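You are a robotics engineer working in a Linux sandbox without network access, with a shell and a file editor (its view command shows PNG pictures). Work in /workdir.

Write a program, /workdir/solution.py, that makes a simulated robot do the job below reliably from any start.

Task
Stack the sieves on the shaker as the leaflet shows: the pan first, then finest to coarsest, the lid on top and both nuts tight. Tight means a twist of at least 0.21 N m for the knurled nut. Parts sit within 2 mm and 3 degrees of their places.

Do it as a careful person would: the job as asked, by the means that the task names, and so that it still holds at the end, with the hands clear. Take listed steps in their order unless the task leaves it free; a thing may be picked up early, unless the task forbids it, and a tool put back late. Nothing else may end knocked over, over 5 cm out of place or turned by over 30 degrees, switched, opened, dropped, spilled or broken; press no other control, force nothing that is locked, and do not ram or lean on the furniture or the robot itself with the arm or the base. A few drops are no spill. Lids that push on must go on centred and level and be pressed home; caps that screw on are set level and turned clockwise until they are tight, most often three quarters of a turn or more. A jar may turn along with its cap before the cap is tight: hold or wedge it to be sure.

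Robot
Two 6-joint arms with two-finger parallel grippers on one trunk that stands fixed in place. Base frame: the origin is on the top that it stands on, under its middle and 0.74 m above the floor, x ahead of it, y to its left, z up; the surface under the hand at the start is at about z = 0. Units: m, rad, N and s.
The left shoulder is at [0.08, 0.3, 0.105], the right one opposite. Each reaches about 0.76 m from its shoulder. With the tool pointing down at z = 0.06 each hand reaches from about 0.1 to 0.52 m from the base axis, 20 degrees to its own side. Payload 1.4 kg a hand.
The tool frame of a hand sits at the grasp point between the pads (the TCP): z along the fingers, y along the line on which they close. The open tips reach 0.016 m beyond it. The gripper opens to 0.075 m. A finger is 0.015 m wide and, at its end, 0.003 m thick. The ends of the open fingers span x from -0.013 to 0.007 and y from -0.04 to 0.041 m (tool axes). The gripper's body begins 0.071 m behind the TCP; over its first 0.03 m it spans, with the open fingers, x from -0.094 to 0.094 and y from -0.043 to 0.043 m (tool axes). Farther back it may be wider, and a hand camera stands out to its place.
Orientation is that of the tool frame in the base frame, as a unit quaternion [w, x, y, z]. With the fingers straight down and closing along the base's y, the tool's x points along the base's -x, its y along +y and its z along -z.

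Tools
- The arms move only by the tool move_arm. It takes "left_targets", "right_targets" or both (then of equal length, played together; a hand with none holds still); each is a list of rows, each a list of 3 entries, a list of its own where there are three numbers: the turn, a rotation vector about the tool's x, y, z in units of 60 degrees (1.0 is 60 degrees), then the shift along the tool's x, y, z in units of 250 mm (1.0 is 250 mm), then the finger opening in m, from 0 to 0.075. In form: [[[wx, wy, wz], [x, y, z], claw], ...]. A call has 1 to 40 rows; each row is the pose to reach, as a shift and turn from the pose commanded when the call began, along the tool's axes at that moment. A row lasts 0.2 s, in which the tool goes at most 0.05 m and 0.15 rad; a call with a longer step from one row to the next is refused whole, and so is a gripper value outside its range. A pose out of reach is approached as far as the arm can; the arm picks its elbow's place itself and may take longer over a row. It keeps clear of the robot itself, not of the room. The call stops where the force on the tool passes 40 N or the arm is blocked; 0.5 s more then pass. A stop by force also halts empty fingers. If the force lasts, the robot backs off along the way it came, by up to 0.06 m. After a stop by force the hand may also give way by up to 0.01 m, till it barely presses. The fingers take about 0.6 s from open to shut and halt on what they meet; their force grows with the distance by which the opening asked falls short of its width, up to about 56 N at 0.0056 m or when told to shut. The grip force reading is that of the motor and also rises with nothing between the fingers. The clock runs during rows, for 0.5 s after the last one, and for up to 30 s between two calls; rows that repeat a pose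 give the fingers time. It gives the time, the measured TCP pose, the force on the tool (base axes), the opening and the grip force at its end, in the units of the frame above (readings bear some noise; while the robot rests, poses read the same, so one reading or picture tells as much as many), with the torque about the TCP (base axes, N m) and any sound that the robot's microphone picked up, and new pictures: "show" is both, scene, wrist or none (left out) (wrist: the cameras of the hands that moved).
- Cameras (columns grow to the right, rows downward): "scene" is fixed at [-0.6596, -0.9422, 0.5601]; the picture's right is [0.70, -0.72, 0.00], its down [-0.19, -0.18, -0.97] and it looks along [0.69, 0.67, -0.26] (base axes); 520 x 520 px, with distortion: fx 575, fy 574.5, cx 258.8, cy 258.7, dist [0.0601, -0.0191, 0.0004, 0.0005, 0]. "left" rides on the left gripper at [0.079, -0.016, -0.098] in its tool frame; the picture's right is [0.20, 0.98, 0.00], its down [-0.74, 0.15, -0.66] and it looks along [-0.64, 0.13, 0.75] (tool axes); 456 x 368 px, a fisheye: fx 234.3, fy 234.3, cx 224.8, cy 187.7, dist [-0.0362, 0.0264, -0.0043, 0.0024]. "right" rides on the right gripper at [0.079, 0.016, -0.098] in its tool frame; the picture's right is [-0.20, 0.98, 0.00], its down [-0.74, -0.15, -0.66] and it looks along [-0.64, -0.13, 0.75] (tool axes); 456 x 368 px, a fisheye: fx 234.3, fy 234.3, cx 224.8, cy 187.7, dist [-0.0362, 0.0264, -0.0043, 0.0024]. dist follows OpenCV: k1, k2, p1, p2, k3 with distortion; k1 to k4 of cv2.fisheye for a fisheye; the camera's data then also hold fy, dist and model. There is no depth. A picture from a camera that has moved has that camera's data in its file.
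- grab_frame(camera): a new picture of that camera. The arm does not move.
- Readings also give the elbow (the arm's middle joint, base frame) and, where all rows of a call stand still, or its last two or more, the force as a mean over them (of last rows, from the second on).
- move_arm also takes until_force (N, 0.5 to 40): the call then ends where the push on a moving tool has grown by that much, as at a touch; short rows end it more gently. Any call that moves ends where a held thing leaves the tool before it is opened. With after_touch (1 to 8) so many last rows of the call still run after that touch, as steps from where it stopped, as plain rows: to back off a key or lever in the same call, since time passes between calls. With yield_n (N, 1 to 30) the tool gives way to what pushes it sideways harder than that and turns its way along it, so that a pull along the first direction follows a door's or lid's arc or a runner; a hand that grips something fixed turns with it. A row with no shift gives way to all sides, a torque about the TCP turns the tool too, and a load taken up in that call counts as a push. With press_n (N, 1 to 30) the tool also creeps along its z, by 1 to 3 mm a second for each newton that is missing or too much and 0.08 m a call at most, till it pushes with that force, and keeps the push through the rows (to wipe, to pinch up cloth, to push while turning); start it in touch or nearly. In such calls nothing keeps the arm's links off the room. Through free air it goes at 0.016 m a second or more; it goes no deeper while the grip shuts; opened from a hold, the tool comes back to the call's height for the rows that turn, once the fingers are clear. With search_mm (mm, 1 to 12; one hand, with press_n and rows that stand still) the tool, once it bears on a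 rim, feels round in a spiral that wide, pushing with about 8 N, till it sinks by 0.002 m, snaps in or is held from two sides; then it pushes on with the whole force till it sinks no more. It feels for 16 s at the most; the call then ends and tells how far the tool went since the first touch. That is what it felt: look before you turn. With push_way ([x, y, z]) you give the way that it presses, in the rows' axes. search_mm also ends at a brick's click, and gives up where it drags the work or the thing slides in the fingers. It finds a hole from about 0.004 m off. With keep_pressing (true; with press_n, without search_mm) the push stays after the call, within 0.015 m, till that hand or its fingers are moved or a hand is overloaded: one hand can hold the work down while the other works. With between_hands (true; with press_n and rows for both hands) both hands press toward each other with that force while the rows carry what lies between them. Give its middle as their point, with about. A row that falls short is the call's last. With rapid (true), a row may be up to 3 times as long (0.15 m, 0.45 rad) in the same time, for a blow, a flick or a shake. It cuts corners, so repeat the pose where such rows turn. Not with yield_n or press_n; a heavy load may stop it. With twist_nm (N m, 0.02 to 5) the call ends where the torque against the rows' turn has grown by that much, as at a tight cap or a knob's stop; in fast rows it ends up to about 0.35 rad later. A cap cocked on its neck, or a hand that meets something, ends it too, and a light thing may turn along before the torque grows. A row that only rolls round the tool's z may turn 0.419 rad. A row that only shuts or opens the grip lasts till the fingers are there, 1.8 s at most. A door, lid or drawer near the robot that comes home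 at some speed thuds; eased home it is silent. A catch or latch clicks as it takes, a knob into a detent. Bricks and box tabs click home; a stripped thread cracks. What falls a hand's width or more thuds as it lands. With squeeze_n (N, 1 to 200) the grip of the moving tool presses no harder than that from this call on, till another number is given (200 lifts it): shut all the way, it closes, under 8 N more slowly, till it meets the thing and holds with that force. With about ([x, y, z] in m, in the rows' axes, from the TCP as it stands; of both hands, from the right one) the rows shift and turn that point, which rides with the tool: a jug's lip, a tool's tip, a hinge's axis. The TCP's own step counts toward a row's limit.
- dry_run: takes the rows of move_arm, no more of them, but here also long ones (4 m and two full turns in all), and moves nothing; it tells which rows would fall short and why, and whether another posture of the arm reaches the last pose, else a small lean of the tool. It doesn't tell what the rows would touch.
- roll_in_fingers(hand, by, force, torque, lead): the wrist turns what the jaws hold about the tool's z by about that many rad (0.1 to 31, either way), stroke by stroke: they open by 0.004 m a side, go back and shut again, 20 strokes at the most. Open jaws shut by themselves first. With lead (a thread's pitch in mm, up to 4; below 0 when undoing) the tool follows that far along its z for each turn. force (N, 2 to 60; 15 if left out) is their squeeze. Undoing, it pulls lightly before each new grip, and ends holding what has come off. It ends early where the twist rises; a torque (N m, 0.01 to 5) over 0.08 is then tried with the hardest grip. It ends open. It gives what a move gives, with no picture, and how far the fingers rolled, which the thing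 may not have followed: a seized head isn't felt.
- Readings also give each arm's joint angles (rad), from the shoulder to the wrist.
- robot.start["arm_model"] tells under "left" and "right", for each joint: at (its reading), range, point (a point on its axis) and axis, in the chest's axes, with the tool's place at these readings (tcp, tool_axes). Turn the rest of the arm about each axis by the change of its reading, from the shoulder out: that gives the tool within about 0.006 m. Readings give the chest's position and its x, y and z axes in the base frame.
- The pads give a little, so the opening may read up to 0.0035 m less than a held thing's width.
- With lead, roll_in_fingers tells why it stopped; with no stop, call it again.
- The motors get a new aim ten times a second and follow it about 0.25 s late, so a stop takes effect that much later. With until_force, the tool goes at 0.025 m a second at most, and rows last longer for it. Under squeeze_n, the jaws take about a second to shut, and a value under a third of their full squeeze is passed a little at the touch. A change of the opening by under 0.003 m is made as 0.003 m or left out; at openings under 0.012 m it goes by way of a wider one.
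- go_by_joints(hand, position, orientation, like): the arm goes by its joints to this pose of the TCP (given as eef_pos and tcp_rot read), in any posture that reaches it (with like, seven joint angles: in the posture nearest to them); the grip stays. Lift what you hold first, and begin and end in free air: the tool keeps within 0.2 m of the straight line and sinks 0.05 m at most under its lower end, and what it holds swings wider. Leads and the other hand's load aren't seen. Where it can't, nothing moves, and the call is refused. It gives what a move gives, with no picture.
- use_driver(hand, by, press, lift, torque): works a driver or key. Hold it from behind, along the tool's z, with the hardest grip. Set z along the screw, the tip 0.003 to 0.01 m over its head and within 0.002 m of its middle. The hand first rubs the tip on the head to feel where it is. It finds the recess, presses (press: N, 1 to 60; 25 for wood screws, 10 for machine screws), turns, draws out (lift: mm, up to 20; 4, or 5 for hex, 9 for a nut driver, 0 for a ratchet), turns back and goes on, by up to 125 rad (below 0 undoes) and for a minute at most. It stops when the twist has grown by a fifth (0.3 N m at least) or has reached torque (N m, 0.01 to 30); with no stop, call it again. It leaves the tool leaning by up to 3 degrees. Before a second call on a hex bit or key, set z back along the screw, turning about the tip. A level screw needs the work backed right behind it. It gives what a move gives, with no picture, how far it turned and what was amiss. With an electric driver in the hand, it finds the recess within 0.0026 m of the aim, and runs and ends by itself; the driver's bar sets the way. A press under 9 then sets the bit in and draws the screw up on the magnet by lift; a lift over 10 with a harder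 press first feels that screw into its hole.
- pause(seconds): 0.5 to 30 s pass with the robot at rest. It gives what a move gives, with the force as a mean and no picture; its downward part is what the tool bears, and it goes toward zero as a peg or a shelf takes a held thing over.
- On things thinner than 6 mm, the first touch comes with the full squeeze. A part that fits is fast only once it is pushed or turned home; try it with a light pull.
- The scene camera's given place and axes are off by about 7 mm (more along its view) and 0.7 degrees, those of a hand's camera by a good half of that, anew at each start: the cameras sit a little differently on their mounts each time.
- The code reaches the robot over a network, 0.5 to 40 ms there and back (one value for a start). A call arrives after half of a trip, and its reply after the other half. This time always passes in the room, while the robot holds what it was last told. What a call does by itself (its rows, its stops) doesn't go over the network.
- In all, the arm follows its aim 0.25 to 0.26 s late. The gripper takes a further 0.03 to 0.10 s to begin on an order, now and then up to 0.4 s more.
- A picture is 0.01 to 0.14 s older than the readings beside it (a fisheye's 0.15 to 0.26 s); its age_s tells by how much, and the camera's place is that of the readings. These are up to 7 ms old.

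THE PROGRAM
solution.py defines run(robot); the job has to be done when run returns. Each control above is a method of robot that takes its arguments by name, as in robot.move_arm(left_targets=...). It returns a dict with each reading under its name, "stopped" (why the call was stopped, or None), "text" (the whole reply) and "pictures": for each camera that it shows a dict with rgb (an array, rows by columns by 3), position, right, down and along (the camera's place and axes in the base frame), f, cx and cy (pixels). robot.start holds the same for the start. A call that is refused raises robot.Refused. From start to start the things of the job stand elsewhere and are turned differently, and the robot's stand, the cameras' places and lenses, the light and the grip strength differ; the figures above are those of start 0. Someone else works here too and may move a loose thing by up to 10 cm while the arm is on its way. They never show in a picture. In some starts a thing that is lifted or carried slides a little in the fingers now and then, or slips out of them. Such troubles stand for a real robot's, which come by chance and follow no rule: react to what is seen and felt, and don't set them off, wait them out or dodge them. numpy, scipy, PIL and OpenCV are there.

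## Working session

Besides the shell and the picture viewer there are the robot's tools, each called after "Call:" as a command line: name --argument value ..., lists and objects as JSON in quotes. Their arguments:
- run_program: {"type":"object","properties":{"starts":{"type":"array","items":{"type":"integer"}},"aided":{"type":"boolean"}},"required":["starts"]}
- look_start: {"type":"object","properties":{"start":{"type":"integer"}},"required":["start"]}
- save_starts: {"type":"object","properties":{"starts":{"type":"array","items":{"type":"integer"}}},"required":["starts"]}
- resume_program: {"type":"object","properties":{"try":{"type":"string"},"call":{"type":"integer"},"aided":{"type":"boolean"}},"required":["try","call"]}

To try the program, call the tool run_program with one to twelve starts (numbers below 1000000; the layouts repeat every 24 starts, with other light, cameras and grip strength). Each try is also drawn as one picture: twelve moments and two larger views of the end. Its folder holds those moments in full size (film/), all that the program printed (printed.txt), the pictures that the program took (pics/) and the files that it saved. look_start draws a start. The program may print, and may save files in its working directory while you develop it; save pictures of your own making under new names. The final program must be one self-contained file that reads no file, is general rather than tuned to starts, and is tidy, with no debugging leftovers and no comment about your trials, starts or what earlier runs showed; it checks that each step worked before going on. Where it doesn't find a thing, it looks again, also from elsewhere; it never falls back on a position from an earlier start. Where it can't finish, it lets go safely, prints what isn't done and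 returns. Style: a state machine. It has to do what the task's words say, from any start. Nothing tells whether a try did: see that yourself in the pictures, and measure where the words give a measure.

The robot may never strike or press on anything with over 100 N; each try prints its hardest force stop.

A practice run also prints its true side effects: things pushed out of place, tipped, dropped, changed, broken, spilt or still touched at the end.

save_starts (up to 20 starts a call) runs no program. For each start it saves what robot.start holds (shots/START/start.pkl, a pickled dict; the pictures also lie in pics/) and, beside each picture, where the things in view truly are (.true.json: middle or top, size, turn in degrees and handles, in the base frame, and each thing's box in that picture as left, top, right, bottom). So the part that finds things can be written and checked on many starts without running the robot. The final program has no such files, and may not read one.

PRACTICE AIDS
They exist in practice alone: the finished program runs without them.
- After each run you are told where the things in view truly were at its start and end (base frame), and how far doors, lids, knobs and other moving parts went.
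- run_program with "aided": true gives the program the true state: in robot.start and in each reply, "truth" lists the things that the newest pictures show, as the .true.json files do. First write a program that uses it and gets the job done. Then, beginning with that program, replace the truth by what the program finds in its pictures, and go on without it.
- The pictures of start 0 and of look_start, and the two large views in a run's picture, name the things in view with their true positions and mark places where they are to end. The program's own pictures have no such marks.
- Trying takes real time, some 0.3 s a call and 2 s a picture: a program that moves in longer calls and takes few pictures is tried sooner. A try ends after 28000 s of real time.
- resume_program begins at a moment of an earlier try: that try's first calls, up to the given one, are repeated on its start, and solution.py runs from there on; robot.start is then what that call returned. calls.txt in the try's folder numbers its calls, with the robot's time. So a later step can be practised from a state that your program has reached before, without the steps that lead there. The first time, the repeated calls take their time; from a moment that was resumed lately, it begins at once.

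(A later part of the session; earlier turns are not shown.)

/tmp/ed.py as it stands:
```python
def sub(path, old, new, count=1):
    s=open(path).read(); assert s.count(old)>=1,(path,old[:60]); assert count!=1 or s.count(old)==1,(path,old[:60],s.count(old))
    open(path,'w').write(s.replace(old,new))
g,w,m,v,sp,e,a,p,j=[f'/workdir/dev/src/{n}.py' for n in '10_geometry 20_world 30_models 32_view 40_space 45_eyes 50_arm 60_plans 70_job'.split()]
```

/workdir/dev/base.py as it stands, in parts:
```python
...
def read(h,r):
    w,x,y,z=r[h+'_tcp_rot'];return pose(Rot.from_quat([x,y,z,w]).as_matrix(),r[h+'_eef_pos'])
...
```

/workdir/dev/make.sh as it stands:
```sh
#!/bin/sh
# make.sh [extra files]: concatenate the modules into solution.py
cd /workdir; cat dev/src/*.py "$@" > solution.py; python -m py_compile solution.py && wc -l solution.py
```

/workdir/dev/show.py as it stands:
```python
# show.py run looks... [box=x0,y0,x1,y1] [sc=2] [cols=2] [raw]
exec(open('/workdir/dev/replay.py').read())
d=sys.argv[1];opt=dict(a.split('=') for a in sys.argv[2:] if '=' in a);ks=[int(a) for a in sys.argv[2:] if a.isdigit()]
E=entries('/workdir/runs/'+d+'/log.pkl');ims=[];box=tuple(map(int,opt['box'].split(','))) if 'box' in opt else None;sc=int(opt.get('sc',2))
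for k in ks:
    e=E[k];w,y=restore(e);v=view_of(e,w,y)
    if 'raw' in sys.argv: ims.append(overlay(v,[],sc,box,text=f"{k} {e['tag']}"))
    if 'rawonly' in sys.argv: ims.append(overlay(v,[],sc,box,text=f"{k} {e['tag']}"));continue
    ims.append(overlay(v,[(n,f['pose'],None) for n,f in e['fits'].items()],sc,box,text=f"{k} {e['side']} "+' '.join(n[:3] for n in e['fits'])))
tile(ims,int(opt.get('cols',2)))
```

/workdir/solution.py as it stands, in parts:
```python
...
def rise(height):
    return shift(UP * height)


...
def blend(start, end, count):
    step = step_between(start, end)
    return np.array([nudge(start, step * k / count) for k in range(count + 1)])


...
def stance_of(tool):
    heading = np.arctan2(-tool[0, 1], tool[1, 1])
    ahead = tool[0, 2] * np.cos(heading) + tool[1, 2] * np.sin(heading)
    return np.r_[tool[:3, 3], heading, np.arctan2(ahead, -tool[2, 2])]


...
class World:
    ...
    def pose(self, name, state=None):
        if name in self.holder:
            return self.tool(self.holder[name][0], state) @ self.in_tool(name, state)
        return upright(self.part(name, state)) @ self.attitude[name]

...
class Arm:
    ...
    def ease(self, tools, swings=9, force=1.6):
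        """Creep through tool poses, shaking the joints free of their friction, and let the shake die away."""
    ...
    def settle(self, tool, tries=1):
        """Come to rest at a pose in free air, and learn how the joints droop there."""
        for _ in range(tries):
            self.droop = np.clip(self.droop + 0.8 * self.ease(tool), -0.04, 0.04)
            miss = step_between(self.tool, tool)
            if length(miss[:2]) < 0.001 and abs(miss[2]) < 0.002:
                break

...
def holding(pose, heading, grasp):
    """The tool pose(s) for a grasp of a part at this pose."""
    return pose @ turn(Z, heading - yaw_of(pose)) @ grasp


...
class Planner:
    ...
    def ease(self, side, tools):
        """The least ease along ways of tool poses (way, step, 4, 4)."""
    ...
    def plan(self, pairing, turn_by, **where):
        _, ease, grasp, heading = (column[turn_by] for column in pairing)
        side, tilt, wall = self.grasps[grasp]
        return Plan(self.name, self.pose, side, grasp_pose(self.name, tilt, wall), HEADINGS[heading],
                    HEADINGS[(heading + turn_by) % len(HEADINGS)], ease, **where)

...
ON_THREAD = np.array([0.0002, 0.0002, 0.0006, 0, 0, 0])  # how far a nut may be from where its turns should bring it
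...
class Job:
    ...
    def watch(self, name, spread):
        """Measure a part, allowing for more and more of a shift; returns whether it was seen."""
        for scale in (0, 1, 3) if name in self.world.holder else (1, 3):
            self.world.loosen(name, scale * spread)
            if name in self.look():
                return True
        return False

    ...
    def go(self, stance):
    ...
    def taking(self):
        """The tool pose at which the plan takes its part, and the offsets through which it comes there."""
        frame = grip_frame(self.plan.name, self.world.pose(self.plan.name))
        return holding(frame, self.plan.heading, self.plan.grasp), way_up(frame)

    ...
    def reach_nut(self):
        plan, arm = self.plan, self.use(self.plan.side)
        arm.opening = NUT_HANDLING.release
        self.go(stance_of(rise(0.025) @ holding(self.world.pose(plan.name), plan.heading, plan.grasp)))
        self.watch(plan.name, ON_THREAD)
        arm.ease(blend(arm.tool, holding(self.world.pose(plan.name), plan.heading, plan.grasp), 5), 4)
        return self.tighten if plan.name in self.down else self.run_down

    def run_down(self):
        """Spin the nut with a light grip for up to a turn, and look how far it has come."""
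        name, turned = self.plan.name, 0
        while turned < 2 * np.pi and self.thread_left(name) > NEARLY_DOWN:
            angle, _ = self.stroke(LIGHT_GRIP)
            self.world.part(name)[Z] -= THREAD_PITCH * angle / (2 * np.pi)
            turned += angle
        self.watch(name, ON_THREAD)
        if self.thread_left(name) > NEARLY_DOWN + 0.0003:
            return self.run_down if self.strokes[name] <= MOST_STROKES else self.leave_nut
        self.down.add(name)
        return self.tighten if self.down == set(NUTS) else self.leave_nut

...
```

```bash
cd /workdir; python - <<'EOF'
import glob,re,numpy as np
for d in sorted(glob.glob('runs/02[57]_*')):
    out=d[5:];cur=None;rows={}
    for l in open(d+'/notes.txt'):
        if '> reach_nut' in l: t=l.split();cur=(t[4],t[6][0],t[8])
        if ' stroke ' in l:
            b=re.findall(r'\[([^\]]*)\]',l);rows.setdefault(cur,[]).append([float(x) for x in (b[0]+' '+b[1]).split()]+['STOP' in l])
    for k,r in rows.items():
        r=np.array(r);f=r[r[:,6]==0]
        if len(f): out+=f'  {k[0][:3]} {k[1]} {k[2]} n{len(r)} z0 {f[:,2].min():.1f}..{f[:,2].max():.1f} z1 {f[:,5].min():.1f}..{f[:,5].max():.1f}'
    print(out)
EOF
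```

```text
025_start26  fir l 0.70 n37 z0 -1.9..2.0 z1 -2.3..1.2  sec l 0.70 n41 z0 -0.4..3.5 z1 -1.1..1.7
025_start27  fir l 0.70 n37 z0 -0.8..1.8 z1 -1.7..1.0  sec l 0.70 n41 z0 -1.0..2.2 z1 -2.2..1.3
025_start29  fir l 0.70 n36 z0 -2.8..3.6 z1 -4.0..1.6  sec r 0.70 n36 z0 -4.4..3.4 z1 -4.1..3.3
025_start30  fir r 0.70 n36 z0 -2.1..1.9 z1 -2.3..2.0  sec r 0.70 n42 z0 -0.2..1.8 z1 -0.2..1.8
025_start31  fir l 0.70 n38 z0 -3.6..2.3 z1 -4.1..1.4  sec l 0.70 n36 z0 -2.4..1.5 z1 -2.7..1.0
025_start32  fir l 0.70 n45 z0 -1.4..3.5 z1 -1.3..2.7  sec l 0.70 n32 z0 -1.9..1.6 z1 -2.2..1.3
025_start33  fir r 0.70 n37 z0 -2.5..2.8 z1 -3.2..2.6  sec l 0.70 n36 z0 0.5..3.2 z1 -0.8..1.6
025_start34  fir r 0.70 n29 z0 -1.6..2.0 z1 -1.3..2.0  sec l 0.70 n42 z0 0.0..3.4 z1 -1.3..2.4
025_start35  fir l 0.70 n37 z0 -1.4..3.0 z1 -2.1..2.0  sec l 0.70 n36 z0 -0.0..2.0 z1 -1.0..0.9
025_start37  fir l 0.70 n38 z0 -2.6..1.9 z1 -2.6..1.3  sec l 0.70 n36 z0 -0.5..2.4 z1 -0.9..1.3
025_start38
025_start41  fir l 0.70 n32 z0 -1.7..2.1 z1 -2.2..0.6  sec l 0.70 n37 z0 -1.4..1.8 z1 -1.7..1.1
027_start48  fir l 0.82 n27 z0 -1.1..2.4 z1 -1.3..0.9  sec r 0.82 n32 z0 -4.1..1.2 z1 -3.2..1.4
027_start49  fir l 0.82 n28 z0 -2.0..2.6 z1 -2.0..1.9  sec l 0.82 n32 z0 -1.3..2.3 z1 -1.9..0.8
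027_start50  fir l 0.82 n28 z0 0.3..3.0 z1 -0.7..1.4  sec r 0.82 n32 z0 -8.5..-2.8 z1 -8.3..-2.7
027_start51  fir l 0.82 n29 z0 -1.9..2.0 z1 -2.9..0.6  sec l 0.82 n32 z0 -0.9..3.0 z1 -2.6..1.9
027_start52  fir l 0.82 n28 z0 -2.2..0.9 z1 -3.3..0.1  sec l 0.82 n32 z0 -1.2..1.7 z1 -2.5..0.4
027_start54
027_start59  fir l 0.82 n28 z0 -2.3..2.3 z1 -2.3..0.6  sec l 0.82 n33 z0 -2.3..3.3 z1 -3.3..1.5
027_start60  fir l 0.82 n28 z0 -1.0..1.5 z1 -1.8..0.9  sec l 0.82 n29 z0 0.1..2.9 z1 -1.7..2.2
027_start61  fir l 0.82 n28 z0 -1.7..2.9 z1 -2.6..1.1  sec l 0.82 n32 z0 -0.8..4.0 z1 -1.0..3.0
027_start63  fir l 0.82 n28 z0 -1.3..1.7 z1 -3.0..0.8  sec l 0.82 n32 z0 -1.8..1.9 z1 -1.5..1.4
027_start69  fir l 0.82 n28 z0 -2.5..2.8 z1 -4.5..1.6  sec r 0.82 n32 z0 -0.7..1.8 z1 -1.2..1.9
027_start70  fir l 0.82 n28 z0 -1.6..4.1 z1 -3.6..2.3  sec l 0.82 n29 z0 -1.7..3.4 z1 -2.2..1.1
```

```bash
cd /workdir; grep -n -A42 "> reach_nut #.* second nut right" runs/027_start50/notes.txt | cut -c1-210 | head -50; cat /tmp/t62.txt | tail -n +12
```

```text
231: 767.8 > reach_nut #324 second nut right tilt 0.82 h 1.66->0.26 ease 0.65 0 None
232- 772.0 look96 l    left [2.4, 7.4] lid lean 0.3 z 0.2045 | true [0.318 0.04  0.242] yaw -154.0 tilt 0
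233- 777.9 look97 r lid:0.66/3 sec:0.62/1 red:0.80/1 gre:0.73/2 yel:0.85/1 blu:0.70/1 bla:0.91/1 fir:0.53/0 sha:0.87/2   left [2.3, 7.3] lid lean 0.3 z 0.2046 | true [0.318 0.04  0.242] yaw -154.0 tilt 0
234- 783.1 > run_down #329
235- 786.6  stroke 1 gap 0.0271 gf 16.6 turned 79 left 7.3 [ 0.5  1.2 -8.5] [ 2.   1.7 -8.3] [-0.02, 0.04, 0.05]  (0.242, 125.0) ([0.317, 0.11, 0.224], 0)
236- 793.8  stroke 2 gap 0.0275 gf 16.8 turned 78 left 7.0 [ 1.9  0.  -4.5] [-0.5  0.9 -4.9] [-0.09, 0.0, 0.05]  (0.241, 45.0) ([0.317, 0.11, 0.224], 0)
237- 801.3  stroke 3 gap 0.0269 gf 15.4 turned 78 left 6.8 [ 1.1 -0.4 -5.4] [ 0.4  1.  -4.3] [-0.05, 0.0, 0.07]  (0.241, -32.0) ([0.317, 0.11, 0.224], 0)
238- 808.5  stroke 4 gap 0.0273 gf 17.0 turned 78 left 6.5 [ 2.9  0.5 -6.1] [ 0.2  1.4 -5.6] [-0.05, 0.02, 0.05]  (0.241, -112.0) ([0.317, 0.11, 0.224], 0)
239- 816.0  stroke 5 gap 0.0273 gf 16.8 turned 77 left 6.2 [ 2.8  0.8 -5.3] [ 0.7  1.2 -5.1] [-0.08, 0.01, 0.06]  (0.241, 171.0) ([0.317, 0.11, 0.224], 0)
240- 819.5 look98 r lid:0.51/6 yel:0.80/16 sec:0.60/2 gre:0.75/4 blu:0.73/3 red:0.77/4 bla:0.84/7 sha:0.73/25   left [2.2, 5.7] lid lean 0.3 z 0.2045 | true [0.318 0.04  0.241] yaw 170.0 tilt 0
241- 819.5 > run_down #340
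242- 823.5  stroke 6 gap 0.0271 gf 9.0 turned 75 left 5.7 [ 3.7  1.5 -3.3] [ 0.5  1.5 -4.2] [-0.04, 0.01, 0.05]  (0.24, 92.0) ([0.317, 0.11, 0.224], 0)
243- 830.5  stroke 7 gap 0.0273 gf 16.4 turned 77 left 5.5 [ 2.7  0.9 -4.7] [-0.3  1.8 -4.7] [-0.09, -0.01, 0.05]  (0.24, 13.0) ([0.317, 0.11, 0.224], 0)
244- 837.6  stroke 8 gap 0.0273 gf 16.1 turned 77 left 5.2 [ 2.6  0.5 -4.9] [-0.8  1.3 -5.1] [-0.03, 0.0, 0.05]  (0.24, -66.0) ([0.317, 0.11, 0.224], 0)
245- 844.7  stroke 9 gap 0.0271 gf 15.9 turned 78 left 4.9 [ 3.7  0.7 -5.6] [-0.9  1.7 -5. ] [0.0, 0.0, 0.05]  (0.239, -146.0) ([0.317, 0.11, 0.224], 0)
246- 852.0  stroke 10 gap 0.0275 gf 17.3 turned 78 left 4.7 [ 2.2  0.7 -4.3] [-0.4  1.4 -4.4] [-0.05, 0.02, 0.11]  (0.239, 134.0) ([0.317, 0.11, 0.224], 0)
247- 855.5 look99 r yel:0.82/4 blu:0.78/2 gre:0.74/2 red:0.80/2 bla:0.84/3   left [2.2, 4.4] lid lean 0.3 z 0.2045 | true [0.318 0.04  0.239] yaw 134.0 tilt 0
248- 855.5 look100 r    left [2.2, 4.4] lid lean 0.3 z 0.2045 | true [0.318 0.04  0.239] yaw 134.0 tilt 0
249- 855.5 > run_down #352
250- 860.4  stroke 11 gap 0.0269 gf 14.5 turned 77 left 4.4 [ 6.   0.7 -2.8] [ 1.2  2.2 -3. ] [-0.06, 0.01, 0.04]  (0.239, 60.0) ([0.317, 0.11, 0.224], 0)
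251- 867.6  stroke 12 gap 0.0273 gf 16.3 turned 77 left 4.2 [ 3.1  0.1 -5.2] [-0.1  2.  -3.9] [-0.11, -0.04, 0.06]  (0.239, -20.0) ([0.317, 0.11, 0.224], 0)
252- 874.9  stroke 13 gap 0.0273 gf 16.1 turned 78 left 3.9 [ 0.3  0.1 -3.8] [ 0.7  1.7 -3.3] [-0.07, -0.09, 0.04]  (0.238, -98.0) ([0.317, 0.11, 0.224], 0)
253- 882.0  stroke 14 gap 0.0271 gf 9.3 turned 77 left 3.6 [ 3.4  0.  -4.9] [-0.5  1.3 -5. ] [-0.01, -0.03, 0.0]  (0.238, -178.0) ([0.317, 0.11, 0.224], 0)
254- 889.0  stroke 15 gap 0.0273 gf 17.2 turned 78 left 3.4 [ 2.2  0.8 -4.3] [ 0.7  1.5 -3.1] [-0.05, 0.03, 0.05]  (0.238, 102.0) ([0.317, 0.11, 0.224], 0)
255- 892.6 look101 r yel:0.84/2 sec:0.54/2 blu:0.76/2 gre:0.75/1 red:0.79/2 bla:0.89/3   left [2.2, 3.1] lid lean 0.3 z 0.2045 | true [0.318 0.04  0.238] yaw 101.0 tilt 0
256- 892.6 > run_down #363
257- 896.8  stroke 16 gap 0.0273 gf 15.7 turned 77 left 3.1 [ 3.2  0.2 -3.7] [-0.9  1.8 -4.3] [-0.01, 0.0, 0.03]  (0.238, 25.0) ([0.317, 0.11, 0.224], 0)
258- 903.8  stroke 17 gap 0.0271 gf 10.2 turned 77 left 2.9 [ 2.5  0.  -5.2] [-1.2  1.7 -4.5] [-0.09, -0.01, 0.06]  (0.237, -55.0) ([0.317, 0.11, 0.224], 0)
259- 910.9  stroke 18 gap 0.0275 gf 17.4 turned 77 left 2.6 [ 2.8 -0.8 -5.1] [-2.   1.4 -4.5] [-0.05, -0.01, 0.09]  (0.237, -134.0) ([0.317, 0.11, 0.224], 0)
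260- 917.9  stroke 19 gap 0.0269 gf 16.6 turned 77 left 2.3 [ 2.5  0.3 -4.6] [-1.2  1.6 -4. ] [-0.09, -0.05, 0.08]  (0.237, 149.0) ([0.317, 0.11, 0.224], 0)
261- 925.2  stroke 20 gap 0.0273 gf 15.5 turned 77 left 2.1 [ 2.8  0.2 -3.4] [-1.1  1.7 -3. ] [-0.08, -0.02, 0.09]  (0.236, 69.0) ([0.317, 0.11, 0.224], 0)
262- 928.7 look102 r yel:0.86/2 sec:0.57/1 gre:0.78/0 blu:0.78/1 red:0.80/1 bla:0.86/2   left [2.1, 1.7] lid lean 0.3 z 0.2045 | true [0.318 0.04  0.236] yaw 68.0 tilt 0
263- 928.7 > run_down #374
264- 932.8  stroke 21 gap 0.0275 gf 16.1 turned 76 left 1.7 [ 5.   0.  -3.9] [-0.8  1.4 -2.7] [-0.09, -0.04, 0.04]  (0.236, -9.0) ([0.317, 0.11, 0.224], 0)
265- 940.0  stroke 22 gap 0.0269 gf 17.6 turned 78 left 1.4 [ 1.4 -0.5 -5.1] [-0.6  1.5 -3.6] [-0.06, 0.0, 0.07]  (0.236, -88.0) ([0.317, 0.11, 0.224], 0)
266- 943.5 look103 r yel:0.87/1 gre:0.77/0 sec:0.62/0 blu:0.80/1 red:0.80/0 bla:0.86/1   left [2.1, 1.2] lid lean 0.3 z 0.2045 | true [0.318 0.04  0.236] yaw -89.0 tilt 0
267- 943.5 > tighten #379
268- 947.5  stroke 23 gap 0.0269 gf 57.3 turned 77 left 1.2 [ 5.1  0.4 -4.7] [-0.8  1.9 -3.1] [-0.04, 0.06, 0.09]  (0.236, -169.0) ([0.317, 0.11, 0.224], 0)
269- 954.6  stroke 24 gap 0.0269 gf 56.8 turned 77 left 1.2 [ 3.1  0.5 -4.6] [-1.   1.9 -3.6] [-0.04, 0.08, 0.07]  (0.235, 112.0) ([0.317, 0.11, 0.224], 0)
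270- 961.6  stroke 25 gap 0.0262 gf 57.0 turned 77 left 1.2 [ 3.1 -0.1 -5.3] [-1.8  1.7 -5.2] [-0.07, 0.25, 0.12]  (0.235, 33.0) ([0.318, 0.111, 0.224], 0)
271- 968.7  stroke 26 gap 0.0269 gf 57.2 turned 77 left 1.2 [ 3.5  0.1 -5. ] [-1.6  1.5 -5. ] [-0.06, 0.13, 0.02]  (0.235, -48.0) ([0.318, 0.111, 0.224], 0)
272- 975.7  stroke 27 gap 0.0267 gf 56.4 turned 77 left 1.2 [ 3.1  0.2 -5. ] [-1.2  2.  -3.6] [-0.02, 0.05, 0.05]  (0.235, -126.0) ([0.318, 0.111, 0.224], 0)
273- 982.8  stroke 28 gap 0.0265 gf 56.7 turned 77 left 1.2 [ 3.2  0.7 -4.6] [-0.9  2.  -4.5] [-0.07, 0.11, 0.12]  (0.234, 155.0) ([0.318, 0.11, 0.225], 1)
--
300:1095.5 > reach_nut #428 second nut right tilt 0.82 h 1.57->0.17 ease 0.60 0 None
301-1100.0 look109 l    left [-0.4, 0.3] lid lean 0.3 z 0.2045 | true [0.318 0.04  0.234] yaw 66.0 tilt 0
302-1105.7 look110 r lid:0.74/2 red:0.76/3 yel:0.84/1 sec:0.52/5 gre:0.77/0 blu:0.81/0 bla:0.93/1 fir:0.67/1 sha:0.86/2   left [-0.5, -0.1] lid lean 0.3 z 0.2045 | true [0.318 0.04  0.234] yaw 66.0 tilt 0
303-1110.6 > tighten #433
304-1112.4 STOPPED stopped in row 5 (right hand): the torque grew by the amount asked; the commanded pose is now the measured one [0.324  0.0387 0.238  1.3647 0.8243]
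305-1112.4  stroke 31 gap 0.0262 gf 57.2 turned 11 left -0.1 [ 0.5  2.3 -5.4] [ 9.4 -1.2 -5.2] [0.04, -0.03, -0.35] STOP (0.234, 66.0) ([0.319, 0.11, 0.224], 0)
1011: bla:18 lid:3 sha:3 yel:27 ['left', 'right']  10s
1012: bla:7 fir:5 lid:8 rin:5 sha:1 yel:6 ['left', 'right']  8s
1013: bla:4 fir:6 lid:4 sec:3 yel:1 ['left', 'right']  9s
1014: fir:14 pan:7 yel:17 ['left', 'right']  12s
```

```bash
cd /workdir; export OMP_NUM_THREADS=1 OPENBLAS_NUM_THREADS=1; python dev/show.py 027_start50 97 98 99 100 sc=2 cols=2
```

```text
(no output)
```

View /workdir/view/a.png

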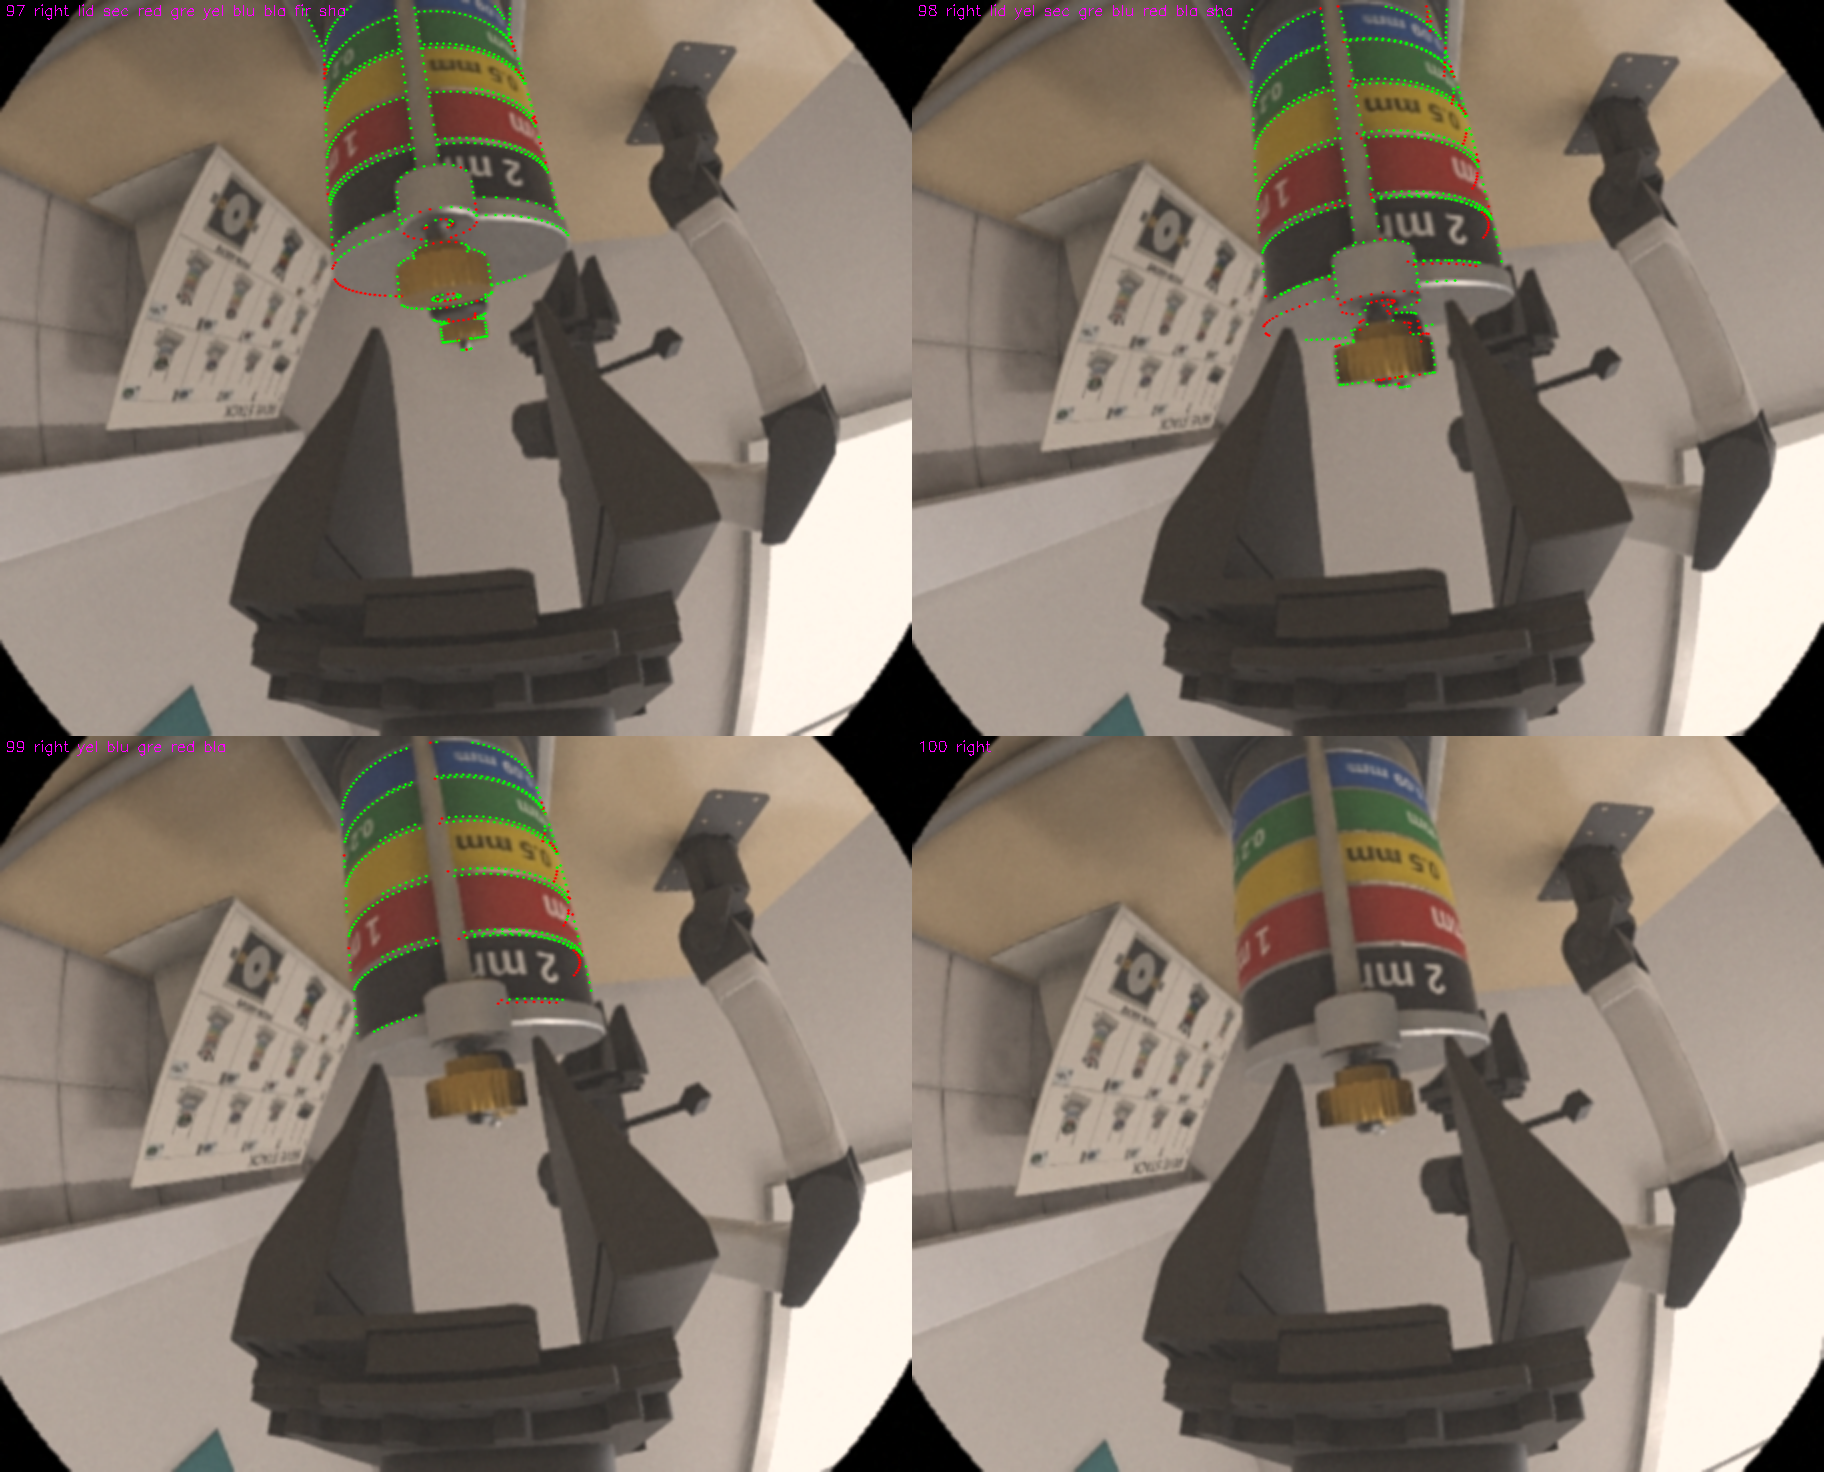

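```bash
cd /workdir; cat > /tmp/e6.py <<'EOF'
exec(open('/tmp/ed.py').read())
sub(j,'''        self.go(stance_of(rise(0.025) @ holding(self.world.pose(plan.name), plan.heading, plan.grasp)))
        self.watch(plan.name, ON_THREAD)
        arm.ease(blend(arm.tool, holding(self.world.pose(plan.name), plan.heading, plan.grasp), 5), 4)
''','''        above = rise(0.025) @ self.taking()[0]
        self.go(stance_of(above))
        arm.settle(above, tries=2)
        self.watch(plan.name, ON_THREAD)
        arm.ease(blend(arm.tool, self.taking()[0], 5), 4)
''')
sub(j,'''            turned += angle
''','''            turned += angle
        self.arm.ease(self.taking()[0], 4, 1.3)
''')
EOF
python /tmp/e6.py && ./dev/make.sh; grep -n -A16 "def reach_nut" solution.py; grep -n -B3 -A14 "yellow" runs/027_start61/notes.txt | grep -A14 -B6 put_aside | cut -c1-200 | head -50; cat /tmp/t62.txt | tail -n +16
```

```text
2233 solution.py
2137:    def reach_nut(self):
2138-        plan, arm = self.plan, self.use(self.plan.side)
2139-        arm.opening = NUT_HANDLING.release
2140-        above = rise(0.025) @ self.taking()[0]
2141-        self.go(stance_of(above))
2142-        arm.settle(above, tries=2)
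2143-        self.watch(plan.name, ON_THREAD)
2144-        arm.ease(blend(arm.tool, self.taking()[0], 5), 4)
2145-        return self.tighten if plan.name in self.down else self.run_down
2146-
2147-    def run_down(self):
2148-        """Spin the nut with a light grip for up to a turn, and look how far it has come."""
2149-        name, turned = self.plan.name, 0
2150-        while turned < 2 * np.pi and self.thread_left(name) > NEARLY_DOWN:
2151-            angle, _ = self.stroke(LIGHT_GRIP)
2152-            self.world.part(name)[Z] -= THREAD_PITCH * angle / (2 * np.pi)
2153-            turned += angle
77- 268.3 look38 r    | true [0.393 0.47  0.017] yaw -156.0 tilt 0
78- 271.6 look39 l yel:0.81/1 bla:0.85/2   | true [0.393 0.47  0.017] yaw -156.0 tilt 0
79- 271.6 > take #116
80- 278.4 look40 l yel:0.82/4 bla:0.78/1   | true [0.393 0.47  0.017] yaw -156.0 tilt 0
81- 284.3 > lift #121
82- 286.6 look41 l yel:0.53/18 bla:0.85/2   | true [0.391 0.469 0.066] yaw -157.0 tilt 5
83- 286.6 > put_aside #123
84- 286.6 > carry #123
85- 289.2 > set_down #124
86- 289.2 look42 l yel:0.55/2   | true [0.372 0.486 0.082] yaw -127.0 tilt 4
87- 291.6 look43 l yel:0.57/1 bla:0.67/6   | true [0.374 0.484 0.031] yaw -127.0 tilt 4
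88- 298.2 > let_go #129
89- 304.4 > inspect #132
90- 304.4 look44 l yel:0.81/5   | off 3.8,3.2 aside 5.0 up 2.0 lean 0.2 | true [0.374 0.486 0.017] yaw -127.0 tilt 0
91- 304.4 > choose #133
92: 304.4 > approach #133 yellow sieve left tilt 0.62 h 0.44->-1.13 ease 0.80 0 None
93- 306.4 look45 l yel:0.81/2 bla:0.79/1   | true [0.374 0.486 0.017] yaw -127.0 tilt 0
94- 306.4 > take #135
95- 313.4 look46 l yel:0.80/1 bla:0.73/4   | true [0.374 0.486 0.017] yaw -127.0 tilt 0
96- 319.2 > lift #140
97- 321.6 look47 l yel:0.80/2 bla:0.77/1   | true [0.372 0.486 0.083] yaw -125.0 tilt 1
1015: bla:8 lid:4 pan:6 sha:1 yel:8 ['left', 'right']  10s
1016: bla:12 lid:7 yel:5 ['left', 'right']  15s
1017: bla:5 lid:2 yel:5 ['left', 'right']  16s
```

```bash
cd /workdir; wc -l solution.py; cat /tmp/t62.txt | tail -30; grep -c '!' /tmp/t62.txt; ps aux | grep t62 | head; ls runs | tail -5
```

```text
2233 solution.py
1021: rin:5 sha:1 yel:1 ['left', 'right']  14s
1022: bla:16 lid:12 yel:13 ['left', 'right']  16s
1023: bla:5 lid:9 sha:3 yel:6 ['left', 'right']  8s
1024: bla:4 fir:12 lid:9 sec:4 sha:9 yel:3 ['left', 'right']  15s
1025: blu:5 lid:13 red:5 sha:2 yel:5 ['left', 'right']  7s
1026: bla:7 fir:5 gre:5 lid:7 pan:12 yel:10 ['left', 'right']  13s
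1027: bla:1 gre:5 lid:3 yel:0 ['left', 'right']  12s
1028: blu:9 lid:7 rin:9 sha:3 yel:9 ['left', 'right']  11s
1029: bla:5 fir:13 lid:15 rin:16 sha:2 yel:12 ['left', 'right']  15s
1030: bla:10 fir:12 lid:6 sha:3 yel:9 ['left', 'right']  11s
1031: bla:11 rin:9 yel:3 ['left', 'right']  21s
1032: bla:7 lid:7 pan:3 yel:13 ['left', 'right']  19s
1033: lid:5 rin:4 sha:3 yel:13 ['left', 'right']  11s
1034: bla:6 fir:4 lid:11 yel:10 ['left', 'right']  15s
1035: bla:11 lid:11 sha:12 yel:9 ['left', 'right']  5s
1036: blu:4 fir:5 lid:9 sha:3 yel:4 ['left', 'right']  8s
1037: bla:2 fir:6 lid:5 rin:9 sec:5 yel:2 ['left', 'right']  10s
1038: fir:16 pan:8 yel:15 ['left', 'right']  17s
1039: bla:7 lid:6 pan:6 sha:3 yel:9 ['left', 'right']  10s
1040: bla:12 lid:7 yel:5 ['left', 'right']  18s
1041: bla:5 lid:2 yel:5 ['left', 'right']  14s
1042: bla:2 fir:11 lid:13 pan:13 yel:0 ['left', 'right']  11s
1043: bla:3 lid:8 rin:5 sha:1 yel:2 ['left', 'right']  9s
1044: blu:4 fir:9 lid:4 red:1 sha:6 yel:7 ['left', 'right']  13s
1045: lid:7 rin:8 rin:8 sha:2 yel:4 ['left', 'right']  13s
1046: lid:14 rin:12 yel:15 ['left', 'right']  13s
1047: bla:8 lid:11 sha:5 yel:10 ['left', 'right']  6s
1048: bla:5 fir:12 lid:9 sec:5 sha:8 yel:3 ['left', 'right']  12s
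1049: blu:5 lid:12 red:6 sha:1 yel:8 ['left', 'right']  5s
1050: bla:8 fir:6 gre:4 rin:12 yel:9 ['left', 'right']  19s
0
agent    10267  0.0  0.0   4320  2632 ?        S    17:19   0:00 grep t62
027_start60
027_start61
027_start63
027_start69
027_start70
```

```bash
cd /workdir; cp solution.py dev/final_a.py; md5sum solution.py; grep -n "truth\|open(\|pickle" solution.py | head
```

```text
86c151c3361dae2c7b5ec83d74a47470  solution.py
```

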